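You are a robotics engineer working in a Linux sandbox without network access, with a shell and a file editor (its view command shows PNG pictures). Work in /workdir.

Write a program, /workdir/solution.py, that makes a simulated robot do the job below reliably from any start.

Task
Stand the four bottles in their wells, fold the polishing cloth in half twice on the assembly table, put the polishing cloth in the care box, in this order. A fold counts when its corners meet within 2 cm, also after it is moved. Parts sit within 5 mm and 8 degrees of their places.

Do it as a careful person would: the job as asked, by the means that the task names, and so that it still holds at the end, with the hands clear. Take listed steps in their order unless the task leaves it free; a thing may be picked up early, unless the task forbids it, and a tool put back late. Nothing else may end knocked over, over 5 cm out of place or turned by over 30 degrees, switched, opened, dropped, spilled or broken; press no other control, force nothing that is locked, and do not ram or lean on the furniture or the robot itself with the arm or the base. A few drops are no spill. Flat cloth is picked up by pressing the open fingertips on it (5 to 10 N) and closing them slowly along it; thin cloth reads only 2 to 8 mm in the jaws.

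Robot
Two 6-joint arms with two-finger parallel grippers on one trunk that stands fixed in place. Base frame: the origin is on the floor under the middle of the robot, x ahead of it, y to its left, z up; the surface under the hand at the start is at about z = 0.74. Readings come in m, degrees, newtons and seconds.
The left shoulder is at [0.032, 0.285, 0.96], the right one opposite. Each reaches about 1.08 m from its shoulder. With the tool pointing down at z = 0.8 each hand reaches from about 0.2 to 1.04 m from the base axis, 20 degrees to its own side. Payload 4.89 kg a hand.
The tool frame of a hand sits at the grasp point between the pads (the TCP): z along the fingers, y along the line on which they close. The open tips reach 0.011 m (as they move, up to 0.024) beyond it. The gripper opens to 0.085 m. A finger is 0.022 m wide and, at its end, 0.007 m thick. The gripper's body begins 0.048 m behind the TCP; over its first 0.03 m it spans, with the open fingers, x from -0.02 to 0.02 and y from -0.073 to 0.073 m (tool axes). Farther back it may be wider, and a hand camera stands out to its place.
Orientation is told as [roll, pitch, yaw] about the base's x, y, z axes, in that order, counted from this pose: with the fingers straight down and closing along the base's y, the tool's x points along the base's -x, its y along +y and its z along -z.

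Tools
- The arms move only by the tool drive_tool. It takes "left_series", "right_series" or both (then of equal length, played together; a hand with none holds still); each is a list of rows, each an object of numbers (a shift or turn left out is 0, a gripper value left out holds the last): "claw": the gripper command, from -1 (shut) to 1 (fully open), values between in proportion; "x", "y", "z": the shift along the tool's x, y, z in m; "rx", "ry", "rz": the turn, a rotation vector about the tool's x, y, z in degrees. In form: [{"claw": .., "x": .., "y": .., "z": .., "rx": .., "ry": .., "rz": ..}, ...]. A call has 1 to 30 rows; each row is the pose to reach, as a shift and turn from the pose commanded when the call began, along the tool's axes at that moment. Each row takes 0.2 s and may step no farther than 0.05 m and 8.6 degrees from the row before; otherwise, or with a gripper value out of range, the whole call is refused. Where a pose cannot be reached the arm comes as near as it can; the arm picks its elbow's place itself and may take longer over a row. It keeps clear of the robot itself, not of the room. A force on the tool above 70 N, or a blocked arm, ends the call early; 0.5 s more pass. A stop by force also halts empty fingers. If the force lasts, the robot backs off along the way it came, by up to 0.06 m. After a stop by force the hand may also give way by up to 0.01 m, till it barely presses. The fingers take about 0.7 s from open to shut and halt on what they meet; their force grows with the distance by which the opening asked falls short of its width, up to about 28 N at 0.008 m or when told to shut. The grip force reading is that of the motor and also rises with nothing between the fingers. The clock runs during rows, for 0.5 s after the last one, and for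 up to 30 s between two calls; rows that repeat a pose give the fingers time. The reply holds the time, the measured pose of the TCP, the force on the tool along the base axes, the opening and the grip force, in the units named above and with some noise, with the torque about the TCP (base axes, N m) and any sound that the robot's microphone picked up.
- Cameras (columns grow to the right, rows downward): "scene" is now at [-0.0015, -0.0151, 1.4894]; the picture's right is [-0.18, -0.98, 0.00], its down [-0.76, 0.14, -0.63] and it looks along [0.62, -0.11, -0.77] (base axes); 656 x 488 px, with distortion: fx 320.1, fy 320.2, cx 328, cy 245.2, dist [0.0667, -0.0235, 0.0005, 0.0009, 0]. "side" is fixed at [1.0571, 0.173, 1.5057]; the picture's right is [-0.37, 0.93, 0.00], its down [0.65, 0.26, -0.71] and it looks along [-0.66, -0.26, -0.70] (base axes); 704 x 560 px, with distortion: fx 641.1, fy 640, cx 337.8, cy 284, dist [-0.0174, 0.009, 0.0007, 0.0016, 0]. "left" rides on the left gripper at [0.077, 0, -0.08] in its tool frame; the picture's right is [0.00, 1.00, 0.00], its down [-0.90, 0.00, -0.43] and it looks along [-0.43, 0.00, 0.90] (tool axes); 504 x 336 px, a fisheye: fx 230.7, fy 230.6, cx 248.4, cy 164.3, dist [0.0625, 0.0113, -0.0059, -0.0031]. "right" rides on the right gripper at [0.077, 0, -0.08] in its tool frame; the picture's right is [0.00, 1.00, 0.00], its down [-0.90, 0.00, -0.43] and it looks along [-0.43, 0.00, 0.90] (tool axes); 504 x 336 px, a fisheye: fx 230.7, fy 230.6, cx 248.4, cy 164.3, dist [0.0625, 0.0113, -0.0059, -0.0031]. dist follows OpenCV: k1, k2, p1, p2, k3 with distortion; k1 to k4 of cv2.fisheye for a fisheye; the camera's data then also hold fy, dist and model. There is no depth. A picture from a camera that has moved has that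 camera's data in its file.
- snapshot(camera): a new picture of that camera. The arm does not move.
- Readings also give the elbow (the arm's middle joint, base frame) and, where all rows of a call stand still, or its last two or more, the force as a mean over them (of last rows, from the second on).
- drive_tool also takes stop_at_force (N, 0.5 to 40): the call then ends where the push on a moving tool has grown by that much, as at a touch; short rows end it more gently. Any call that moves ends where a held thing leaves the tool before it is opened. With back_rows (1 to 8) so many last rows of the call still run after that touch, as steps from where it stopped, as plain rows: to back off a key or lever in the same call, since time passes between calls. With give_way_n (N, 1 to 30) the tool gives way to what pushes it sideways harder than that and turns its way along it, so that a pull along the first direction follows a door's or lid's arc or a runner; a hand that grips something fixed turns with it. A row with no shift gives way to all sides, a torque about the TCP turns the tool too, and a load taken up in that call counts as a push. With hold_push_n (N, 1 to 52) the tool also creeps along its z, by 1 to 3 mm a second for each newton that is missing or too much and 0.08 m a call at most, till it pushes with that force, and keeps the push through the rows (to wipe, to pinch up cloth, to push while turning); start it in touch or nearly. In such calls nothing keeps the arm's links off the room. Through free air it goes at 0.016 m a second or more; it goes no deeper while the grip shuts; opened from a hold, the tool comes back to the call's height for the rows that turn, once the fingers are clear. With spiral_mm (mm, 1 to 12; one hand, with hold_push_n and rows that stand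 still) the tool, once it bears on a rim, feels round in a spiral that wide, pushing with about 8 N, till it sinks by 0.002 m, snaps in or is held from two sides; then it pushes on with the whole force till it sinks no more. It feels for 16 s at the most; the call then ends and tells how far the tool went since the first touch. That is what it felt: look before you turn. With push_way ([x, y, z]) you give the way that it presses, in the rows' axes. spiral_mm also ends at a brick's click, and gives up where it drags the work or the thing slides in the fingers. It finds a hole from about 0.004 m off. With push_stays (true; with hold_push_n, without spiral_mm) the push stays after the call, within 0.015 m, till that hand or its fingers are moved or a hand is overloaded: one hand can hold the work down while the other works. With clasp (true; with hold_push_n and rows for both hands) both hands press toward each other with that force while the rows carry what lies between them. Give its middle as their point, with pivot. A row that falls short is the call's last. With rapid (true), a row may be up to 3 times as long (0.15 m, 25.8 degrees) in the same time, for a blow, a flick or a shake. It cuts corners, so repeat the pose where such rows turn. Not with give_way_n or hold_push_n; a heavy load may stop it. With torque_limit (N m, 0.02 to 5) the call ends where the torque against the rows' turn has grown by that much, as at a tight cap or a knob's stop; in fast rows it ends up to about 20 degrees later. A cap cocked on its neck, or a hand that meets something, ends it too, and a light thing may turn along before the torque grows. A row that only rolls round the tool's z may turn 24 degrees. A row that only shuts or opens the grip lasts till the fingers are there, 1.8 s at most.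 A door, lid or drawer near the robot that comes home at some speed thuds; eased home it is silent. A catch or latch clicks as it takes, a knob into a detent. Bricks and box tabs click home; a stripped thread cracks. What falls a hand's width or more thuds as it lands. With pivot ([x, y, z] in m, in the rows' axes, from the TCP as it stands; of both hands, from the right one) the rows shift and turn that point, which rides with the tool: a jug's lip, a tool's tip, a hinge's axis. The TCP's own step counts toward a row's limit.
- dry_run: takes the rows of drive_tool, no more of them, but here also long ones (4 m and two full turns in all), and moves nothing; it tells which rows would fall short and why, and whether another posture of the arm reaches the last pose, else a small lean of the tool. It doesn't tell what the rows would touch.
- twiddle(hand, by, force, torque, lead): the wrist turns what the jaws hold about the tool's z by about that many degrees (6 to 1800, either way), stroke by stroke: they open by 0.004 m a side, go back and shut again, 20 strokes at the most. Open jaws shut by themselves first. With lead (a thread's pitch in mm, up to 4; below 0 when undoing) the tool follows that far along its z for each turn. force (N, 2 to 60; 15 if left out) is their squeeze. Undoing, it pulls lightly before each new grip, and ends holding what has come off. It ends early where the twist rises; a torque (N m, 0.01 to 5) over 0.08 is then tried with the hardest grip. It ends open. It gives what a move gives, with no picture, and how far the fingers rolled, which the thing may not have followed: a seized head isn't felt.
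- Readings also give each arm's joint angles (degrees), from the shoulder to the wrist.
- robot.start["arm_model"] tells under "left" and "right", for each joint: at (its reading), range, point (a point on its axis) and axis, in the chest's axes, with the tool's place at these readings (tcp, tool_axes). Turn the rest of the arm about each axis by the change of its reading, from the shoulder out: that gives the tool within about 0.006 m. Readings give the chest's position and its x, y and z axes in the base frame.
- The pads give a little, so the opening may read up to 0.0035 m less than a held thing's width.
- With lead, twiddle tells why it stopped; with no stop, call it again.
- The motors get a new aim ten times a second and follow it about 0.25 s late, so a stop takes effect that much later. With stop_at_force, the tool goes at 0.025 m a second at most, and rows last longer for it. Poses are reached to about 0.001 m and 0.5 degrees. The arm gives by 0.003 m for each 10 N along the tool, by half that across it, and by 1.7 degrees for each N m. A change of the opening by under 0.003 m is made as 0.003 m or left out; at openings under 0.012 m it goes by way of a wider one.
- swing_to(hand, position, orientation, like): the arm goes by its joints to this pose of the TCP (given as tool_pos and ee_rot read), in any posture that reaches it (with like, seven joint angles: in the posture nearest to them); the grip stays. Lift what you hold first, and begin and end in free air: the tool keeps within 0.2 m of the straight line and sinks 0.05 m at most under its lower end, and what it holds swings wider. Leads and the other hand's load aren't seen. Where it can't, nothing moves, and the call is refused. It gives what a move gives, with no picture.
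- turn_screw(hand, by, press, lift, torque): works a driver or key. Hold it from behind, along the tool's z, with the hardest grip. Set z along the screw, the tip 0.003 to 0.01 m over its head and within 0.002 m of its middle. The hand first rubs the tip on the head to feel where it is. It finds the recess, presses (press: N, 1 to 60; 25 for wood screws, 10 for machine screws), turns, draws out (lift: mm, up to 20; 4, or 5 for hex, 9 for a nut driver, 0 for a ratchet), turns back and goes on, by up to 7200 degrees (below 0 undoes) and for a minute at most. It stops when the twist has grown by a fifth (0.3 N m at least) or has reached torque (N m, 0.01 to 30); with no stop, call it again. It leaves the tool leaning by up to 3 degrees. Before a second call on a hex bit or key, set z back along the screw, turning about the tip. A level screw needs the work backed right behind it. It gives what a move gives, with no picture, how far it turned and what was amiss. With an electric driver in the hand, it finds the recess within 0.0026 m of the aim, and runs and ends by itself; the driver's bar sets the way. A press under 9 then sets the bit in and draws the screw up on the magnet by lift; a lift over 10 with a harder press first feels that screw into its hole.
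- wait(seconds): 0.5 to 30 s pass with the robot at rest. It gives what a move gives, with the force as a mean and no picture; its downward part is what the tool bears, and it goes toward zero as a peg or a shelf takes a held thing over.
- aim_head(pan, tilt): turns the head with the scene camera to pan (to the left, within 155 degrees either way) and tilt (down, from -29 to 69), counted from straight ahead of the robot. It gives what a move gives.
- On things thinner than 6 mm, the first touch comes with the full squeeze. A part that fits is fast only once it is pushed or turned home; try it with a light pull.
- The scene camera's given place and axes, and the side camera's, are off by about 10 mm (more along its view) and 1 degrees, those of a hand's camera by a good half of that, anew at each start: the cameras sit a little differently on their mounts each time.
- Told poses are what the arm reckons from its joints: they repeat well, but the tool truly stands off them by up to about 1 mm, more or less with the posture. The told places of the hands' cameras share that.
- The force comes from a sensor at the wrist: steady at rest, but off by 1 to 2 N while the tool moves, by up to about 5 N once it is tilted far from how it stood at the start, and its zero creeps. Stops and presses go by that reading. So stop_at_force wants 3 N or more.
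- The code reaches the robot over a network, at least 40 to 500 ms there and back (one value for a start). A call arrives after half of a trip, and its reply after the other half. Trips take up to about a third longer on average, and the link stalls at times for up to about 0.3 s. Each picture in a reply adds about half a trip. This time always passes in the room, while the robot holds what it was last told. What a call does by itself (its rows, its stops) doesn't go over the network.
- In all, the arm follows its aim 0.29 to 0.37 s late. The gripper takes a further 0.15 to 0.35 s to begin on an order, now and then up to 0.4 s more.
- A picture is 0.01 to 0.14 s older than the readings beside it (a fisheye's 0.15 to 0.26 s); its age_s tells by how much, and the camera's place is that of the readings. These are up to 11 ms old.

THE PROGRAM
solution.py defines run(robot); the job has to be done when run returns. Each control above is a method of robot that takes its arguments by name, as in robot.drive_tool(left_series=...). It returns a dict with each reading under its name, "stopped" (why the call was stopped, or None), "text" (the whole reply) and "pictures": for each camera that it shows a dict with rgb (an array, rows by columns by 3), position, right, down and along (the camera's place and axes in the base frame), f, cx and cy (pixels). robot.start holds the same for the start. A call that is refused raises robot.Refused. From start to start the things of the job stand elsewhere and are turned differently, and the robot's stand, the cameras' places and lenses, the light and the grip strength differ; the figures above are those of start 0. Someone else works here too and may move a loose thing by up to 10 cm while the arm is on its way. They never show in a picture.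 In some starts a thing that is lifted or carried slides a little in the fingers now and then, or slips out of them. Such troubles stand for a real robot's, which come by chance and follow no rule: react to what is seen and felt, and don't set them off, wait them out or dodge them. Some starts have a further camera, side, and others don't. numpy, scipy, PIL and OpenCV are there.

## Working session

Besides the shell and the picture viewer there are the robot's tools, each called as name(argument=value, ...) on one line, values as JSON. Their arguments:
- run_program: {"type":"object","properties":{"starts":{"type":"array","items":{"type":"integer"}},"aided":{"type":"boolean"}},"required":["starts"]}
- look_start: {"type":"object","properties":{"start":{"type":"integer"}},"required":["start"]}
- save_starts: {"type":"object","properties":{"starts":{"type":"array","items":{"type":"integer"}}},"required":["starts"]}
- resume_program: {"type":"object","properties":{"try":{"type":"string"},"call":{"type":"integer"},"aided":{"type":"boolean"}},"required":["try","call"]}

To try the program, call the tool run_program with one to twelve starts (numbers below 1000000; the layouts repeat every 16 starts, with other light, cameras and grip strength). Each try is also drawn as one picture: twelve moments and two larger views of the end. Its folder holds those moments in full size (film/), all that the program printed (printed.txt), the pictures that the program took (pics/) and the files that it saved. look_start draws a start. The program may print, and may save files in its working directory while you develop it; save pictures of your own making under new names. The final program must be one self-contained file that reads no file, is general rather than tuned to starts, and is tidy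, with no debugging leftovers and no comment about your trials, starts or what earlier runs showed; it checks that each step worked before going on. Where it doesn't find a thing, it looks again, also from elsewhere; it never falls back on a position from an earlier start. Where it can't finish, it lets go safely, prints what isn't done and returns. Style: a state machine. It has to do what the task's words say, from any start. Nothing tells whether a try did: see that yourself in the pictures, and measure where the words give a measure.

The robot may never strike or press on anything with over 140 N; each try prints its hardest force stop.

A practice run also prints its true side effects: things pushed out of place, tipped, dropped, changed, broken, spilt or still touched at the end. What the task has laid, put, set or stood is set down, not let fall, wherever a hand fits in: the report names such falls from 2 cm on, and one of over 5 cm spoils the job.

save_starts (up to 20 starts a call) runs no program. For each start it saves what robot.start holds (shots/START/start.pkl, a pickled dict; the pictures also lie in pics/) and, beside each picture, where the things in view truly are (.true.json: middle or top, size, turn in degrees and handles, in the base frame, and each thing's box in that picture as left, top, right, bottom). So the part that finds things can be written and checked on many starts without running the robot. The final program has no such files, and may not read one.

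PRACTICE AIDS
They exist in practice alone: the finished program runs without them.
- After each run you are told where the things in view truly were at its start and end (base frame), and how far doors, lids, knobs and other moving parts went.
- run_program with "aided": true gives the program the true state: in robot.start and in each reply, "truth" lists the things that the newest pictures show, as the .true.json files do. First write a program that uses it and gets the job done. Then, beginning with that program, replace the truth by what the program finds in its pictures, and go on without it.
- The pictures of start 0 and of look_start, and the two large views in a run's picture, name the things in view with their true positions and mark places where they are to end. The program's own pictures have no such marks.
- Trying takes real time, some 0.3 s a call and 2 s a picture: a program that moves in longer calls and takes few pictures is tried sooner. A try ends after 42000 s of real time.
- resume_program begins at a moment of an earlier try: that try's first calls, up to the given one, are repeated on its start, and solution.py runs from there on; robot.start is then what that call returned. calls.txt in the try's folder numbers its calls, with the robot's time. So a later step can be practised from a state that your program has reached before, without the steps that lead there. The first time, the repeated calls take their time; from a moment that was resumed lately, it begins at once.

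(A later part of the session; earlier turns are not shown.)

```bash
cd /workdir && cat src/60_motion.py src/70_plan.py
```

```text
# ---------------------------------------------------------------- the arms

class Arm:
    """The kinematics of one arm; the left one is the mirror image of the right."""

    UPPER, FORE, OFFSET, LINK, HAND = 0.425, 0.392, 0.127, 0.1, 0.242

    def __init__(self, name):
        self.name = name
        self.flip = np.ones(3) if name == "right" else MIRROR
        self.base = np.array([0.06, -0.42, 0.96]) * self.flip

    def _wrist(self, position, z):
        centre = position - self.HAND * z
        out = (centre - self.base) * self.flip
        swing = bearing(out) - math.degrees(math.asin(min(1.0, self.OFFSET / max(np.hypot(*out[:2]), 1e-6))))
        across = heading(swing + 90) * self.flip
        return centre, across, unit(np.cross(z * self.flip, across * self.flip)) * self.flip

    def roll(self, position, frame):
        """The angle of the last joint."""
        link = self._wrist(position, frame[:, 2])[2]
        return math.degrees(math.atan2(np.cross(-link, frame[:, 0]) @ frame[:, 2], -link @ frame[:, 0]))

    def rolled(self, position, z, roll):
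        """The tool frame along z in which the last joint has this angle."""
        x = turn(z, roll) @ -self._wrist(position, z)[2]
        return np.column_stack([x, np.cross(z, x), z])

    def reaches(self, position, frame, spare=0.012):
        centre, across, link = self._wrist(position, frame[:, 2])
        span = np.linalg.norm(centre - self.LINK * link - self.OFFSET * across - self.base)
        return (0.22 < span < self.UPPER + self.FORE - spare and abs(frame[:, 2] @ across) < 0.93
                and abs(self.roll(position, frame)) < 168 and link[2] < 0.9)

    def links(self, position, frame):
        """Points on the wrist and the end of the forearm."""
        centre, across, link = self._wrist(position, frame[:, 2])
        corner = centre - self.LINK * link
        return np.vstack([centre + WRIST_DRUM @ frame_about(link).T, corner + FOREARM_DRUM @ frame_about(across).T])


LEFT, RIGHT = Arm("left"), Arm("right")
WRIST_DRUM, FOREARM_DRUM = drum(0.046, (-0.15, 0.06), 0.03, 10), drum(0.05, (-0.19, 0.0), 0.03, 10)
HAND_BODY = np.vstack(palm_parts(0.012) + [
    drum(0.042, (-0.3, -0.1), 0.025, 12), block((-0.062, -0.04), (-0.02, 0.02), (-0.135, -0.088), 0.012),
    CAMERA_AT + block((-0.02, 0.02), (-0.018, 0.018), (-0.035, 0.004), 0.012) @ CAMERA_AXES.T])


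@functools.lru_cache(maxsize=None)
def finger_points(width):
    return np.vstack(finger_parts(width, 0.011))


def between(arm, start, goal, step, turn_step):
    """Poses from start to goal, in small steps that keep the last joint within its range."""
    (p0, r0), (p1, r1) = start, goal
    spin = Rotation.from_matrix(r0.T @ r1).as_rotvec()
    roll0, roll1 = arm.roll(p0, r0), arm.roll(p1, r1)
    swing = Rotation.from_matrix(turn_onto(r0[:, 2], r1[:, 2])).as_rotvec()

    def direct(s):
        return p0 + s * (p1 - p0), r0 @ Rotation.from_rotvec(s * spin).as_matrix()

    def by_roll(s):
        p = p0 + s * (p1 - p0)
        return p, arm.rolled(p, Rotation.from_rotvec(s * swing).apply(r0[:, 2]), roll0 + s * (roll1 - roll0))

    way = by_roll if math.degrees(np.linalg.norm(spin)) > 35 or abs(roll1 - roll0) > 120 else direct
    probe = [way(s) for s in np.linspace(0, 1, 9)]
    turned = 8 * max(angle_between_frames(a[1], b[1]) for a, b in zip(probe, probe[1:]))
    return way, max(1, math.ceil(np.linalg.norm(p1 - p0) / step), math.ceil(turned / turn_step))


class Trouble(Exception):
    """A step did not go as planned."""


class Rig:
    """Moves the robot, and keeps its last readings and the poses that it was told."""

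    def __init__(self, robot):
        self.robot, self.reply = robot, robot.start
        self.told = {arm: self.pose(arm) for arm in (LEFT, RIGHT)}
        self.fix, self.tint = {}, {}

    def pose(self, arm):
        return np.array(self.reply[arm.name + "_tool_pos"]), rpy(*self.reply[arm.name + "_ee_rot"])

    def force(self, arm):
        return np.array(self.reply[arm.name + "_force"])

    def moment(self, arm):
        return np.array(self.reply[arm.name + "_moment"])

    def width(self, arm):
        return self.reply[arm.name + "_gripper_width"]

    def shifted(self, arm, shift):
        return self.told[arm][0] + shift, self.told[arm][1]

    def rest(self, seconds=0.5):
        self.reply = self.robot.wait(seconds=seconds)

    def play(self, steps, **options):
        """Run, for each arm, a list of (position, frame, opening or None). Gives why it was stopped, or None."""
        for first in range(0, len(next(iter(steps.values()))), 30):
            series = {}
            for arm, poses in steps.items():
                origin, axes = self.told[arm]
                series[arm.name + "_series"] = rows = []
                for position, frame, opening in poses[first:first + 30]:
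                    values = [*(position - origin) @ axes, *Rotation.from_matrix(axes.T @ frame).as_rotvec(degrees=True)]
                    rows.append(dict(zip(("x", "y", "z", "rx", "ry", "rz"), map(float, values))))
                    if opening is not None:
                        rows[-1]["claw"] = float(np.clip(2 * opening / OPEN - 1, -1, 1))
            self.reply = self.robot.drive_tool(**series, **options)
            stopped = self.reply["stopped"]
            for arm, poses in steps.items():
                self.told[arm] = poses[first:first + 30][-1][:2]
                if not stopped and np.linalg.norm(self.pose(arm)[0] - self.told[arm][0]) > 0.012:
                    stopped = f"the {arm.name} hand fell short"
            if stopped:
                self.told.update({arm: self.pose(arm) for arm in steps})
                return stopped
        return None

    def move(self, ways, step=0.045, turn_step=8.0, pause=0, **options):
        """Lead each arm through its waypoints, (position, frame[, opening]), all arms in time with each other."""
        here, steps = {arm: self.told[arm] for arm in ways}, {arm: [] for arm in ways}
        for goals in zip(*ways.values()):
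            legs = [between(arm, here[arm], goal[:2], step, turn_step) for arm, goal in zip(ways, goals)]
            count = max(rows for _, rows in legs)
            if len(goals[0]) < 3 or goals[0][2] is None:
                count *= any(not np.allclose(a, b) for arm, goal in zip(ways, goals) for a, b in zip(here[arm], goal))
            for arm, goal, (way, _) in zip(ways, goals, legs):
                steps[arm] += [(*way((i + 1) / count), goal[2] if len(goal) > 2 else None) for i in range(count)]
                here[arm] = goal[:2]
        return self.play({arm: poses + poses[-1:] * pause for arm, poses in steps.items()}, **options)

    def go(self, ways, **options):
        """A move through free air, which nothing should stop."""
        stopped = self.move(ways, **options)
        if stopped:
            raise Trouble(stopped)

    def trim(self, arm):
        """Take out what is left between the told and the measured pose of a hand at rest in free air."""
        goal, self.told[arm] = self.told[arm], self.pose(arm)
        self.go({arm: [goal]}, pause=1)

    def grip(self, openings, lift=0.0):
        """Set these arms' openings, even if something comes loose on the way."""
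        goals = {arm: (*self.shifted(arm, lift * UP), opening) for arm, opening in openings.items()}
        for _ in range(3):
            if not self.play({arm: [goal] for arm, goal in goals.items()}):
                return
            goals = {arm: (*self.told[arm], opening) for arm, opening in openings.items()}

    def picture(self, arm):
        return self.robot.snapshot(camera=arm.name)["pictures"][arm.name]

    def shot(self, arm, picture=None):
        return Shot(picture or self.picture(arm), self.fix[arm], self.tint[arm], self.width(arm))
# ---------------------------------------------------------------- planning around things

def to_tool(bottle, pose):
    return bottle.moved(pose[1].T, -pose[1].T @ pose[0])


def from_tool(held, pose):
    return held.moved(pose[1], pose[0])


def pose_for(held, frame, foot):
    """The tool pose, in this frame, that puts a held bottle's foot at that place."""
    return foot - frame @ held.foot, frame


def within_reach(arm, position, frame):
    """This pose or, if the arm doesn't reach it, the nearest one at its height that it does."""
    out = (position - arm.base) * [1, 1, 0]
    for _ in range(30):
        if arm.reaches(position, frame, spare=0.02):
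            break
        position = position + 0.02 * unit(out) * (1 if np.linalg.norm(out) < 0.4 else -1)
    return position, frame


def clearance(room, arm, pose, width, skip=None, load=None, cloth=True):
    """The least room that the hand, the wrist and a held bottle have in this pose."""
    position, frame = pose
    fingers = position + finger_points(round(width, 3)) @ frame.T
    body = np.vstack([position + HAND_BODY @ frame.T, arm.links(position, frame)])
    gaps = [room.distance(fingers, skip).min(), room.distance(body, skip).min() - 0.002,
            fingers[:, 2].min() - TABLE + 0.006, body[:, 2].min() - TABLE - 0.004]
    if cloth:
        gaps += [room.over(room.cloth, fingers).min(), room.over(room.cloth, body).min() + 0.012]
    if load is not None:
        points = from_tool(load, pose).place(np.vstack([load.kind.body[::3], load.kind.cap[::3]]))
        gaps += [room.distance(points, skip).min(), room.over(room.cloth, points).min(), points[:, 2].min() - TABLE]
    return min(gaps)


def route(room, arm, start, goal, width, load=None, gap=0.018):
    """The lowest waypoints (up, across, down) that keep clear of things; None if there are none."""
    skip = None if load is None else load.kind
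    low = min(start[0][2], goal[0][2])
    for height in np.arange(low, max(1.1, low + 0.01), 0.02):
        a, b = [(at(p, max(p[2], height)), frame) for p, frame in (start, goal)]
        way, rows = between(arm, a, b, 0.025, 12.0)
        poses = [way(s) for s in np.linspace(0, 1, rows + 1)]
        if all(arm.reaches(*pose, spare=0.003) for pose in poses[1:]) and \
                all(clearance(room, arm, pose, width, skip, load) > gap for pose in poses[::-1]):
            return [pose for pose, end in ((a, start), (b, goal)) if pose[0][2] > end[0][2] + 1e-6] + [goal]
    return None


class Grasp:
    """A way to take a bottle; slant is the angle between the fingers' direction and the bottle's axis."""

    def __init__(self, bottle, pose, width, slant, merit):
        self.pose, self.width, self.slant, self.merit = pose, width, slant, merit
        self.held = to_tool(bottle, pose)
        self.rise = bottle.kind.height - bottle.kind.radius if bottle.tilt > 45 else 0.0


def grasp_pose(room, bottle, frame, height):
    """The tool pose in this frame whose fingers cross the axis at that height, tips clear of what is under them."""
    position = bottle.along(height)
    tips = finger_points(round(2 * bottle.kind.radius, 3)) @ frame.T
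    floor = bottle.place(bottle.kind.body)[:, 2].min()
    floor = max(TABLE, floor - 0.012) if floor < TABLE + 0.007 else floor
    short = max(0.0, floor + 0.0035 - (position[2] + tips[:, 2].min()))
    return position - frame[:, 2] * short / max(-frame[2, 2], 0.3), frame


def grasps(room, bottle):
    """The ways to take this bottle that are in reach and clear of things, the best first."""
    kind, found = bottle.kind, []
    top_hold = max(kind.height - 0.038, 0.058)
    if bottle.tilt < 45:
        sides = [unit(np.cross(bottle.axis, heading(a))) for a in range(0, 360, 15)]
        options = [(0, top_hold, 0.03), (25, top_hold, 0.0), (40, top_hold - 0.005, -0.01)]
    else:
        sides = [sign * unit(np.cross(bottle.axis, UP)) for sign in (1, -1)]
        options = [(slant, share * kind.height, worth - 0.01 * abs(share - 0.5))
                   for slant, worth in ((50, 0.03), (45, 0.029), (57, 0.028), (65, 0.024), (90, 0.0), (110, -0.01),
                                        (130, -0.02))
                   for share in (0.3, 0.4, 0.5, 0.6, 0.69, 0.77)
                   if (slant >= 90 or share > 0.35) and share * kind.height < kind.height - 0.024]
    for slant, height, worth in options:
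        if bottle.tilt < 45 and slant and any(g.merit > 0.033 for g in found):
            break
        for side in sides:
            toward = np.cross(side, bottle.axis)
            toward *= -1 if bottle.tilt >= 45 and toward[2] > 0 else 1
            z = toward * math.sin(math.radians(slant)) - bottle.axis * math.cos(math.radians(slant))
            pose = grasp_pose(room, bottle, np.column_stack([np.cross(side, z), side, z]), height)
            if not (RIGHT.reaches(*pose) and RIGHT.reaches(pose[0] + 0.07 * UP, pose[1], spare=0.004)):
                continue
            body = pose[0] + HAND_BODY @ pose[1].T
            if bottle.distance(body).min() < 0.004:
                continue
            for gap in (0.011, 0.006):
                width = min(OPEN, 2 * kind.radius + 2 * gap)
                room_left = min(clearance(room, RIGHT, (pose[0] + lift * UP, pose[1]), width, kind) for lift in (0, 0.03))
                if room_left > 0.002:
                    merit = worth + min(room_left, gap) - 2e-5 * abs(abs(RIGHT.roll(*pose)) - 60)
                    found.append(Grasp(bottle, pose, width, slant, merit))
    return sorted(found, key=lambda g: -g.merit)


def frames_for(held, frame, axis, step):
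    """Tool frames that lay the held bottle along the axis, turned about the upright in steps."""
    swung = turn_onto(frame @ held.axis, axis) @ frame
    return [turn(UP, a) @ swung for a in np.arange(0, 360, step)]


def free_spots(room, kind, near, reach):
    """Places on the table or the board with this much room around them, the nearest first."""
    points = room.grid.points(TABLE)[::5, ::5]
    inland = ndimage.distance_transform_edt(room.table & (room.cloth == 0) & (room.clutter == 0))[::5, ::5]
    board = room.board.off_board(points)
    points[..., 2] = np.where(board < 0, BOARD_TOP, TABLE)
    good = (inland * room.grid.cell > reach + 0.02) & (room.box.outside(points) > reach + 0.025)
    good &= (board > reach + 0.008) | (board < -reach - 0.008)
    span = np.linalg.norm((points - RIGHT.base)[..., :2], axis=-1)
    good &= (span > 0.4) & (span < 0.83)
    for other in room.others(kind):
        good &= other.distance(points + 0.015 * UP) > reach + 0.035
    spots = points[good]
    return spots[np.argsort(np.linalg.norm(spots - at(near, TABLE), axis=1))]


def upright_place(room, held, pose):
    """A tool pose that stands the held bottle on a free spot; None if there is none."""
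    kind, best = held.kind, (-np.inf, None)
    frames = frames_for(held, pose[1], UP, 20)
    for count, spot in enumerate(free_spots(room, kind, pose[0], kind.radius)[:150]):
        if best[1] is not None and count >= 20:
            break
        for frame in frames:
            goal = pose_for(held, frame, spot)
            cost = 0.04 * np.linalg.norm(goal[0] - pose[0]) + 1e-4 * abs(RIGHT.roll(*goal) - RIGHT.roll(*pose))
            if 0.025 - cost > best[0] and RIGHT.reaches(*goal, spare=0.03) and \
                    RIGHT.reaches(goal[0] + 0.1 * UP - 0.05 * frame[:, 2], frame):
                room_left = clearance(room, RIGHT, goal, OPEN, kind)
                if room_left > 0.008 and min(room_left, 0.025) - cost > best[0]:
                    best = min(room_left, 0.025) - cost, goal
    return best[1]


def lying_place(room, held, pose):
    """A tool pose that lays the held bottle down where it can be taken at a slant and stood up."""
    kind = held.kind
    frames = frames_for(held, pose[1], unit(pose[1] @ held.axis * [1, 1, 0]), 30)
    frames.sort(key=lambda frame: angle_between_frames(frame, pose[1]))
    for spot in free_spots(room, kind, pose[0], kind.height / 2)[:60:2]:
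        for frame in frames:
            axis = frame @ held.axis
            laid = Bottle(kind, spot + kind.radius * UP - axis * kind.height / 2, axis)
            goal = pose_for(held, frame, laid.foot)
            if RIGHT.reaches(*goal, spare=0.03) and clearance(room, RIGHT, goal, 2 * kind.radius + 0.02, kind) > 0.004:
                again = next(iter(grasps(room, laid)), None)
                if again and again.slant < 60 and again.merit > 0.033 and upright_place(room, again.held, again.pose):
                    return goal
    return None


def well_frame(room, held, pose):
    """The tool frame in which the held bottle goes into its well with the most room for the hand."""
    best, width = (0.001, None), 2 * held.kind.radius + 0.01
    for frame in frames_for(held, pose[1], UP, 10):
        goal = pose_for(held, frame, room.box.well(held.kind))
        if RIGHT.reaches(*goal) and RIGHT.reaches(goal[0] + 0.14 * UP, frame):
            merit = min(clearance(room, RIGHT, goal, width, held.kind), 0.012)
            merit += 0.002 * abs(frame[:, 1] @ room.box.axes[:, 0]) - 5e-6 * abs(RIGHT.roll(*goal) - RIGHT.roll(*pose))
            if merit > best[0]:
                best = merit, frame
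    return best[1]
```

```bash
cd /workdir && cat src/80_job.py src/50_box.py
```

```text
# ---------------------------------------------------------------- the job

CRUISE = 0.94
PARK = {LEFT: (np.array([0.42, 0.5, 1.05]), rpy()), RIGHT: (np.array([0.45, -0.4, 1.05]), rpy())}
FIRST_LOOKS = [{LEFT: (np.array([x, 0.2, 1.08]), rpy(0, pitch, 0)), RIGHT: (np.array([x, -0.25, 1.08]), rpy(0, pitch, 0))}
               for x, pitch in ((0.6, 20), (0.5, 10), (0.68, 30))]


class Handling:
    """What the states share: the robot, what is known of the room, and ways to look and to get about."""

    def __init__(self, robot):
        self.rig, self.room = Rig(robot), Room()
        self.kind = self.grasp = self.held = None
        self.cloth_at = self.outline = self.corners = None
        self.folds, self.lower, self.pinching, self.stowed = 0, [], [], False

    def travel(self, arm, goal, opening=None, pause=0):
        """Take the hand, and a bottle that it holds, over what is in the way to the goal."""
        rig = self.rig
        load = self.held if arm is RIGHT else None
        width = max(rig.width(arm), opening or 0.0)
        way = route(self.room, arm, rig.told[arm], goal, width, load)
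        if way is None:
            middle = at(arm.base + 0.62 * unit((goal[0] - arm.base) * [1, 1, 0]), 1.02)
            middle = middle, arm.rolled(middle, -UP, arm.roll(*goal))
            first = route(self.room, arm, rig.told[arm], middle, width, load, gap=0.004)
            second = route(self.room, arm, middle, goal, width, load, gap=0.004)
            if first is None or second is None:
                raise Trouble(f"no free way for the {arm.name} hand")
            way = first + second
        rig.go({arm: [(*pose, None) for pose in way[:-1]] + [(*goal, opening)]}, pause=pause)

    def glide(self, goals, opening=None):
        """Take empty hands high over the table to their goals, and let them come to rest."""
        rig = self.rig
        rig.go({arm: [(at(position, max(position[2], CRUISE)), frame, width)
                      for (position, frame), width in ((rig.told[arm], None), (goal, opening))] + [goal]
                for arm, goal in goals.items()}, pause=1)

    def look(self, arm, spot, height, pitch=22.0):
        """A shot from about this height over the spot, or from as near to there as the arm reaches."""
        frame = rpy(0, pitch, 0)
        self.glide({arm: within_reach(arm, at(spot, height) - frame @ CAMERA_AT, frame)}, OPEN)
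        return self.rig.shot(arm)

    def find_bottles(self, shots, kinds):
        """Update these bottles from the shots; one that isn't seen is forgotten."""
        room = self.room
        for kind in kinds:
            room.bottles.pop(kind.name, None)
        for kind in kinds:
            bottle = find_bottle(shots, kind, room)
            if bottle is not None:
                room.bottles[kind.name] = bottle

    def placed(self, kind):
        return kind.name in self.room.bottles and self.room.box.holds(self.room.bottles[kind.name])

    def bottles_stand(self, shot):
        """Whether the shot shows each bottle in its well."""
        room = self.room
        return all(self.placed(kind) and rate_bottle([Evidence(shot, kind, room.others(kind))],
                                                     Bottle(kind, room.box.well(kind), UP)).match > 0.3 for kind in KINDS)

    def check_hold(self):
        """See that the bottle is in the fingers and, if it has slid there, how it now sits."""
        rig, held = self.rig, self.held
        if abs(rig.width(RIGHT) - 2 * held.kind.radius + 0.001) > 0.0045:
            raise Trouble(f"the {held.kind.name} bottle is not held by its body")
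        found = self.found = find_held(rig.shot(RIGHT, in_tool_frame(rig.picture(RIGHT))), held)
        if found.match > 0.6 and (np.linalg.norm(found.foot - held.foot) > 0.005 or angle(found.axis, held.axis) > 3):
            self.held = found

    def let_go(self, opening, retreat):
        """Open the right hand, and leave the bottle where it now is."""
        rig = self.rig
        self.room.bottles[self.kind.name] = from_tool(self.held, rig.pose(RIGHT))
        rig.grip({RIGHT: opening})
        self.held = None
        rig.go({RIGHT: [rig.shifted(RIGHT, shift) for shift in retreat]}, pause=1)


class BottleStates(Handling):

    def calibrate(self):
        """Learn each hand camera's mount error and colour cast, and find the care box."""
        rig, room = self.rig, self.room
        for looks in FIRST_LOOKS:
            rig.go({arm: [(at(rig.told[arm][0], max(1.05, rig.told[arm][0][2])), rig.told[arm][1], OPEN), (*pose, OPEN)]
                    for arm, pose in looks.items()}, pause=2)
            pictures = {arm: rig.picture(arm) for arm in looks}
            for arm, picture in pictures.items():
                if rig.fix.get(arm) is None:
                    rig.fix[arm], rig.tint[arm] = calibrate_mount(picture), wood_tint(picture)
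            if all(fix is not None for fix in rig.fix.values()):
                self.overview = [rig.shot(arm, pictures[arm]) for arm in (RIGHT, LEFT)]
                room.box = room.board = find_box(self.overview)
                if room.box is not None:
                    room.map_table(self.overview)
                    rig.go({LEFT: [PARK[LEFT]]})
                    return self.survey
        raise Trouble("the care box or the robot's own fingers are not seen")

    def survey(self):
        """Look over the table from several places and find the box, the bottles and the cloth."""
        room = self.room
        side = room.box.point(-0.116, 0.22, 0.0)
        shots = [self.look(RIGHT, side + shift, 1.1) for shift in ([-0.06, 0.04, 0], [0.2, 0.02, 0], [0.1, -0.17, 0])]
        self.locate_box(shots)
        room.map_cloth(shots)
        self.find_bottles(shots, KINDS)
        for shift in ([0.0, 0.3, 0], [0.3, 0.15, 0], [0.0, -0.35, 0], [-0.15, 0.0, 0]):
            missing = [kind for kind in KINDS if kind.name not in room.bottles]
            if missing:
                shots += [self.look(RIGHT, side + shift + offset, 1.08) for offset in ([0, 0, 0], [0.08, -0.08, 0])]
                self.find_bottles(shots[-3:], missing)
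        room.map_table(shots + self.overview[1:])
        room.map_cloth(shots)
        return self.choose_bottle

    def locate_box(self, shots):
        room = self.room
        empty = [kind for kind in KINDS if not self.placed(kind)]
        bottles = [room.bottles[kind.name] for kind in KINDS if kind not in empty]
        box, share = refine_box(shots, room.box, empty, bottles) if empty else (room.box, 0.0)
        if share < 0.6:
            box = find_box(shots, bottles)
            if box is None:
                raise Trouble("the care box is not seen")
            if empty:
                box = refine_box(shots, box, empty, bottles)[0]
            elif np.linalg.norm(box.origin - room.box.origin) < 0.012:
                box = room.box
        if not any(room.bottles):
            room.board = box
        room.box = box

    def choose_bottle(self):
        """Pick the bottle that is easiest to take next, standing ones first."""
        room = self.room
        left = [kind for kind in KINDS if not self.placed(kind)]
        if not left:
            return self.find_cloth
        choices = []
        for kind in left:
            if kind.name in room.bottles:
                bottle = room.bottles[kind.name]
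                for grasp in grasps(room, bottle)[:6]:
                    direct = grasp.slant == 0 or grasp.slant < 90 and upright_place(room, grasp.held, grasp.pose)
                    choices.append((grasp.merit + 0.02 * (grasp.slant == 0) + 0.03 * bool(direct) + 0.05 * kind.height,
                                    kind, grasp))
                    if direct:
                        break
        if not choices:
            raise Trouble("no bottle that is left is seen within reach")
        _, self.kind, self.grasp = max(choices, key=lambda choice: choice[0])
        return self.take_bottle

    def take_bottle(self):
        """Look at the bottle from right over it, then grip and lift it."""
        rig, room, kind, grasp = self.rig, self.room, self.kind, self.grasp
        bottle = room.bottles[kind.name]
        top = bottle.place(np.vstack([kind.body, kind.cap]))[:, 2].max()
        hover = at(grasp.pose[0], top + 0.05), grasp.pose[1]
        self.travel(RIGHT, hover, grasp.width, pause=3)
        shot = rig.shot(RIGHT)
        seen = settle_bottle([Evidence(shot, kind, room.others(kind))], bottle) if not 8 < bottle.tilt < 82 \
            else rate_bottle([Evidence(shot, kind, room.others(kind))], bottle)
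        if seen.match < 0.5 or np.linalg.norm(seen.middle - bottle.middle) > 0.012 or self.others_moved(shot):
            return self.survey
        room.bottles[kind.name] = seen
        frame = turn_onto(bottle.axis, seen.axis) @ grasp.pose[1]
        position = pose_for(grasp.held, frame, seen.foot)[0]
        rig.go({RIGHT: [(at(position, top + 0.035), frame)]})
        if rig.move({RIGHT: [(position, frame)]}, step=0.02, stop_at_force=5):
            raise Trouble(f"the hand met something at the {kind.name} bottle")
        rig.grip({RIGHT: 0.0})
        self.held = grasp.held
        rig.go({RIGHT: [rig.shifted(RIGHT, 0.035 * UP)]}, step=0.02, pause=1)
        self.check_hold()
        return self.insert_bottle if grasp.slant == 0 else self.set_bottle_down

    def others_moved(self, shot):
        """Whether a loose bottle that should show clearly in the shot is no longer there."""
        for other in self.room.others(self.kind):
            if not self.placed(other.kind) and np.linalg.norm(other.middle - shot.lens.place) < 0.3:
                evidence = Evidence(shot, other.kind, self.room.others(other.kind))
                shows = sample(evidence.known, shot.lens.project(other.place(other.kind.body))).mean()
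                if shows > 0.8 and fit_bottle([evidence], other, np.eye(3)[:2], []).match < 0.2:
                    return True
        return False

    def set_bottle_down(self):
        """Stand the held bottle on a free spot or, failing that, lay it where it can be taken better."""
        rig, room = self.rig, self.room
        goal = upright_place(room, self.held, rig.told[RIGHT]) if self.grasp.slant < 90 else None
        upright = goal is not None
        goal = goal or lying_place(room, self.held, rig.told[RIGHT])
        if goal is None:
            raise Trouble(f"no free place for the {self.kind.name} bottle")
        aim = from_tool(self.held, goal)
        self.travel(RIGHT, (goal[0] + 0.025 * UP, goal[1]), pause=1)
        self.check_hold()
        frame = turn_onto(goal[1] @ self.held.axis, aim.axis) @ goal[1]
        position = pose_for(self.held, frame, aim.foot)[0]
        rig.go({RIGHT: [(position + 0.012 * UP, frame)]}, step=0.02)
        rig.move({RIGHT: [(position - 0.006 * UP, frame)]}, step=0.004, stop_at_force=3)
        back = -0.05 * frame[:, 2]
        self.let_go(OPEN if upright else self.grasp.width, [back, back + 0.05 * UP])
        self.room.bottles[self.kind.name] = aim
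        return self.choose_bottle

    def insert_bottle(self):
        """Carry the held bottle over its well, look at both, and lower it in."""
        rig, room, kind = self.rig, self.room, self.kind
        frame = well_frame(room, self.held, rig.told[RIGHT])
        if frame is None:
            raise Trouble(f"no room for the hand at the {kind.name} well")
        peek = room.box.well(kind, BLOCK_TOP + 0.075) - 0.03 * frame[:, 0]
        while clearance(room, RIGHT, pose_for(self.held, frame, peek), rig.width(RIGHT), kind, self.held) < 0.012:
            peek = peek + 0.01 * UP
        self.travel(RIGHT, pose_for(self.held, frame, peek), pause=2)
        self.check_hold()
        shot = rig.shot(RIGHT)
        in_view = room.others(kind) + [from_tool(self.held, rig.pose(RIGHT))]
        empty = [k for k in KINDS if not self.placed(k)]
        box, share = refine_box([shot], room.box, empty, in_view)
        if share < 0.55:
            box = find_box([shot], in_view)
            if box is not None:
                box, share = refine_box([shot], box, empty, in_view)
            if share < 0.55:
                raise Trouble(f"the {kind.name} well is not seen")
        shift = box.well(kind) - room.box.well(kind)
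        for other in room.others(kind):
            if self.placed(other.kind):
                room.bottles[other.kind.name] = Bottle(other.kind, box.well(other.kind), UP)
        room.box = box
        if np.linalg.norm(shift) > 0.008:
            return self.insert_bottle
        well = refine_box([shot], box, [kind], in_view, spans=(1.5,))[0].well(kind)
        frame = turn_onto(frame @ self.held.axis, UP) @ frame
        rig.go({RIGHT: [pose_for(self.held, frame, at(well, z)) for z in (peek[2], BLOCK_TOP + 0.009)]}, pause=2)
        rig.trim(RIGHT)
        self.lower_into_well()
        top = BOX_FLOOR + kind.height
        self.let_go(2 * kind.radius + 0.009, [(max(top, BOX_FLOOR + 0.124) + 0.045 - rig.told[RIGHT][0][2]) * UP])
        return self.check_well

    def lower_into_well(self):
        """Go down till the bottle stands on the box's floor; where it meets the rim, feel on which side."""
        rig = self.rig
        idle = rig.force(RIGHT), rig.moment(RIGHT)
        for attempt in range(6):
            foot = from_tool(self.held, rig.pose(RIGHT)).foot
            rig.move({RIGHT: [rig.shifted(RIGHT, (BOX_FLOOR - 0.006 - foot[2]) * UP)]}, step=0.005, stop_at_force=5)
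            foot = from_tool(self.held, rig.pose(RIGHT)).foot
            if foot[2] < BOX_FLOOR + 0.005:
                return
            rig.move({RIGHT: [rig.shifted(RIGHT, -0.0025 * UP)]}, pause=2)
            force, moment = rig.force(RIGHT) - idle[0], rig.moment(RIGHT) - idle[1]
            lever = foot - rig.pose(RIGHT)[0]
            self.felt = force, moment - np.cross(lever, force)
            if force[2] > 2 and foot[2] < BLOCK_TOP - 0.012 and np.hypot(*force[:2]) < 0.3 * force[2]:
                return
            if foot[2] > BLOCK_TOP - 0.012 and force[2] > 2:
                away = unit(np.cross(moment - np.cross(lever, force), UP))
                rig.go({RIGHT: [rig.shifted(RIGHT, 0.006 * UP), rig.shifted(RIGHT, 0.006 * UP + 0.002 * away)]})
            else:
                rig.move({RIGHT: [rig.shifted(RIGHT, np.clip(force * [1, 1, 0] * 0.0002, -0.0015, 0.0015))]})
        raise Trouble(f"the {self.kind.name} bottle does not go into its well")

    def check_well(self):
        """See from above that the bottle stands in its well."""
        room, kind = self.room, self.kind
        evidence = [Evidence(self.rig.shot(RIGHT), kind, room.others(kind))]
        room.bottles[kind.name] = rate_bottle(evidence, Bottle(kind, room.box.well(kind), UP))
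        return self.choose_bottle if room.bottles[kind.name].match > 0.35 else self.survey
# ---------------------------------------------------------------- the care box and the room

BOARD_TOP, BOX_FLOOR, BLOCK_TOP, BOX_RIM = TABLE + 0.012, TABLE + 0.016, TABLE + 0.043, TABLE + 0.057
# Each well's place along the block, from the block's middle, and its radius.
WELLS = {"filler": (-0.0857, 0.0154), "polish": (-0.0358, 0.0184),
         "cleaner": (0.0221, 0.0264), "sealer": (0.0821, 0.0219)}


class Box:
    """The care box. Its origin is the middle of the well block; x runs from the open floor toward the block."""

    def __init__(self, origin, yaw):
        self.origin, self.yaw, self.axes = at(origin, 0.0), yaw, turn(UP, yaw)

    def point(self, x, y, z):
        return self.origin + self.axes @ np.array([x, y, z])

    def local(self, points):
        return (points - self.origin) @ self.axes

    def well(self, kind, z=BOX_FLOOR):
        return self.point(0.0, WELLS[kind.name][0], z)

    @property
    def floor(self):
        return self.point(-0.152, 0.0, BOX_FLOOR)

    def outside(self, points):
        """Level distance from the box's outer walls; below zero inside."""
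        q = self.local(points)
        return corner_distance(np.abs(q[..., 0] + 0.116) - 0.155, np.abs(q[..., 1]) - 0.115)

    def off_board(self, points):
        """Level distance from the board that carries the box; below zero over it."""
        q = self.local(points)
        return corner_distance(np.abs(q[..., 0] + 0.116) - 0.16, np.abs(q[..., 1] - 0.055) - 0.18)

    def distance(self, points):
        q, side, z = self.local(points), self.outside(points), points[..., 2]
        return np.minimum.reduce([
            corner_distance(np.abs(side + 0.0015) - 0.0015, z - BOX_RIM), corner_distance(side, z - BOX_FLOOR),
            corner_distance(np.abs(q[..., 0]) - 0.036, np.abs(q[..., 1]) - 0.112, z - BLOCK_TOP)])

    def holds(self, bottle):
        """Whether the bottle stands in its own well."""
        off = bottle.foot - self.well(bottle.kind)
        return bottle.tilt < 8 and np.hypot(*off[:2]) < 0.006 and abs(off[2]) < 0.009


def find_box(shots, bottles=()):
    """Search the shots for the dark block, and for the cardboard floor on one side of it."""
    grid = Grid((0.65, -0.2), (0.42, 0.6), 0.004)
    slate, seen = level_map(shots, "slate", grid, BLOCK_TOP, bottles)
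    card, _ = level_map(shots, "card", grid, BOX_FLOOR, bottles)
    dark = ((2 * slate - 1) * seen).astype(np.float32)
    offsets = Grid((0, 0), 0.14, grid.cell).points(0.0)
    floor = Grid((-0.152, 0), 0.09, 0.01).points(0.0)
    best, box = 0.45, None
    for yaw in range(-90, 90, 3):
        q = offsets @ turn(UP, yaw)
        edge = corner_distance(np.abs(q[..., 0]) - 0.036, np.abs(q[..., 1]) - 0.112)
        pattern = np.where(edge < 0, 1.0, np.where(edge < 0.016, -1.0, 0.0))
        for y, radius in WELLS.values():
            pattern[np.hypot(q[..., 0], np.abs(q[..., 1]) - abs(y)) < radius] = 0.0
        fit = cv2.filter2D(dark, -1, (pattern / np.abs(pattern).sum()).astype(np.float32),
                           borderType=cv2.BORDER_CONSTANT)
        _, value, _, uv = cv2.minMaxLoc(fit)
        for way in (yaw, wrap(yaw + 180)):
            guess = Box(grid.xy(uv), way)
            total = value + 0.5 * (sample(card, grid.uv(guess.origin + floor @ guess.axes.T)).mean() - 0.7)
            if total > best:
                best, box = total, guess
    return box


def refine_box(shots, guess, kinds, bottles=(), spans=(5.0, 3.0, 2.0)):
    """Fit the rims of these empty wells. Gives the box and the share of the seen rims that it explains."""
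    ring = np.array([heading(a) for a in range(0, 360, 8)])
    rims = np.vstack([ring * WELLS[k.name][1] + [0, WELLS[k.name][0], BLOCK_TOP] for k in kinds])
    outs = np.vstack([ring] * len(kinds))
    spread = np.array([0.01, 0.01, 0.002 if len(shots) > 1 else 0.0002, 3.0 if len(kinds) > 1 else 0.1])
    images = [np.where(shot.known * ~silhouette_mask(shot.lens, bottles) > 0,
                       shot.rgb @ np.float32([-0.6, 0.3, 1.0]), np.float32(np.nan)) for shot in shots]

    def placed(y, points):
        return guess.origin + y[:3] + points @ turn(UP, guess.yaw + y[3]).T

    x, share = np.zeros(4), 0.0
    for span in spans:
        marks, seen = [], 0
        for shot, image in zip(shots, images):
            uv = shot.lens.project(placed(x, rims))
            out = shot.lens.project(placed(x, rims + 1e-4 * outs)) - uv
            out /= np.linalg.norm(out, axis=1)[:, None]
            offset, strength = find_edges(image, uv, out, span)
            seen += np.isfinite(sample(image, uv[:, None] + out[:, None] * [[-span - 1], [span + 1]], np.nan)).all(1).sum()
            good = strength > 0.3
            marks.append((shot.lens, rims[good], (uv + offset[:, None] * out)[good], out[good]))

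        def misfit(y):
            return np.concatenate([((lens.project(placed(y, points)) - edge) * out).sum(1)
                                   for lens, points, edge, out in marks if len(points)] + [y / spread])

        fit = least_squares(misfit, x, loss="cauchy", f_scale=0.5, x_scale=spread, max_nfev=30)
        x, share = fit.x, (np.abs(fit.fun[:-4]) < 0.8).sum() / max(seen, 25)
    return Box(guess.origin + x[:3], guess.yaw + x[3]), share


def disc(radius, cell):
    size = 2 * int(round(radius / cell)) + 1
    return cv2.getStructuringElement(cv2.MORPH_ELLIPSE, (size, size))


def largest_part(mask):
    labels, count = ndimage.label(mask)
    return labels == 1 + np.argmax(np.bincount(labels.ravel())[1:]) if count else mask


class Room:
    """What is known of the table and the things on it."""

    def __init__(self):
        self.grid = Grid((0.7, 0.0), (0.5, 0.85), 0.005)
        self.box, self.board, self.bottles = None, None, {}
        self.table = np.zeros(self.grid.shape, bool)
        self.clutter = np.zeros(self.grid.shape, np.float32)
        self.cloth = np.zeros(self.grid.shape, np.float32)

    def others(self, kind):
        return [bottle for bottle in self.bottles.values() if bottle.kind is not kind]

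    def map_table(self, shots):
        """Where the table is, and where things lie on it that are no part of the job."""
        grid, bottles = self.grid, list(self.bottles.values())
        wood, seen = level_map(shots, "wood", grid, TABLE, bottles)
        bare = cv2.morphologyEx((cv2.blur(wood, (3, 3)) > 0.6).astype(np.uint8), cv2.MORPH_OPEN, disc(0.02, grid.cell))
        bare = largest_part((bare > 0) | (self.box.outside(grid.points(TABLE)) < 0))
        table = np.zeros(grid.shape, np.uint8)
        cv2.fillConvexPoly(table, cv2.convexHull(np.argwhere(bare)[:, ::-1].astype(np.int32)), 1)
        self.table |= table > 0
        familiar = sum(level_map(shots, name, grid, TABLE, bottles)[0] for name in ("brown", "green"))
        strange = self.table & seen & (familiar < 0.3) & (self.box.outside(grid.points(TABLE)) > 0.02)
        strange = cv2.morphologyEx(strange.astype(np.uint8), cv2.MORPH_OPEN, disc(0.015, grid.cell))
        self.clutter = self._mound(strange > 0, 0.15, 2.5)

    def map_cloth(self, shots):
        green, seen = level_map(shots, "green", self.grid, TABLE + 0.005, list(self.bottles.values()))
        outline = cv2.morphologyEx(np.where(seen, green > 0.7, self.cloth > 0.015).astype(np.uint8),
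                                   cv2.MORPH_OPEN, disc(0.005, self.grid.cell))
        self.cloth = self._mound(largest_part((outline > 0) & self.table), 0.085, 1.3)

    def cloth_middle(self):
        cells = np.argwhere(self.cloth > 0)
        return at(self.grid.xy(cells.mean(0)[::-1]), 0.0) if len(cells) * self.grid.cell ** 2 > 0.004 else None

    def _mound(self, outline, top, slope):
        inward = ndimage.distance_transform_edt(outline) * self.grid.cell
        return (np.minimum(0.012 + slope * inward, top) * outline).astype(np.float32)

    def support(self, points):
        """The height at which a place rests things; nan well off the table."""
        near = ndimage.maximum_filter(self.table, 5)
        z = np.where(self.board.off_board(points) < 0, BOARD_TOP, TABLE)
        z = np.where(self.box.outside(points) < 0, BOX_FLOOR, z)
        reachable = np.linalg.norm((points - RIGHT.base)[..., :2], axis=-1) < 1.05
        return np.where((self.at(near, points) > 0.5) & reachable, z, np.nan)

    def can_rest(self, bottle):
        """Whether a bottle could be in this pose: neither afloat nor sunk into something."""
        lowest = bottle.place(bottle.kind.body)[:, 2].min()
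        ceiling = BOX_RIM if self.box.outside(bottle.middle) < 0.03 else BOARD_TOP + self.at(self.cloth, bottle.middle)
        return TABLE - 0.012 < lowest < ceiling + 0.012 and self.box.distance(bottle.middle) > -0.002

    def at(self, layer, points):
        return sample(np.asarray(layer, np.float32), self.grid.uv(points))

    def over(self, layer, points):
        """How far the points are above a mound."""
        height = self.at(layer, points)
        return np.where(height > 0.004, 0.7 * (points[..., 2] - TABLE - height), 1.0)

    def distance(self, points, skip=None):
        """Signed distance from all that is hard, but for the table and the bottle of the kind skip."""
        parts = [corner_distance(self.board.off_board(points), points[..., 2] - BOARD_TOP),
                 self.box.distance(points), self.over(self.clutter, points)]
        return np.minimum.reduce(parts + [bottle.distance(points) for bottle in self.others(skip)])
```

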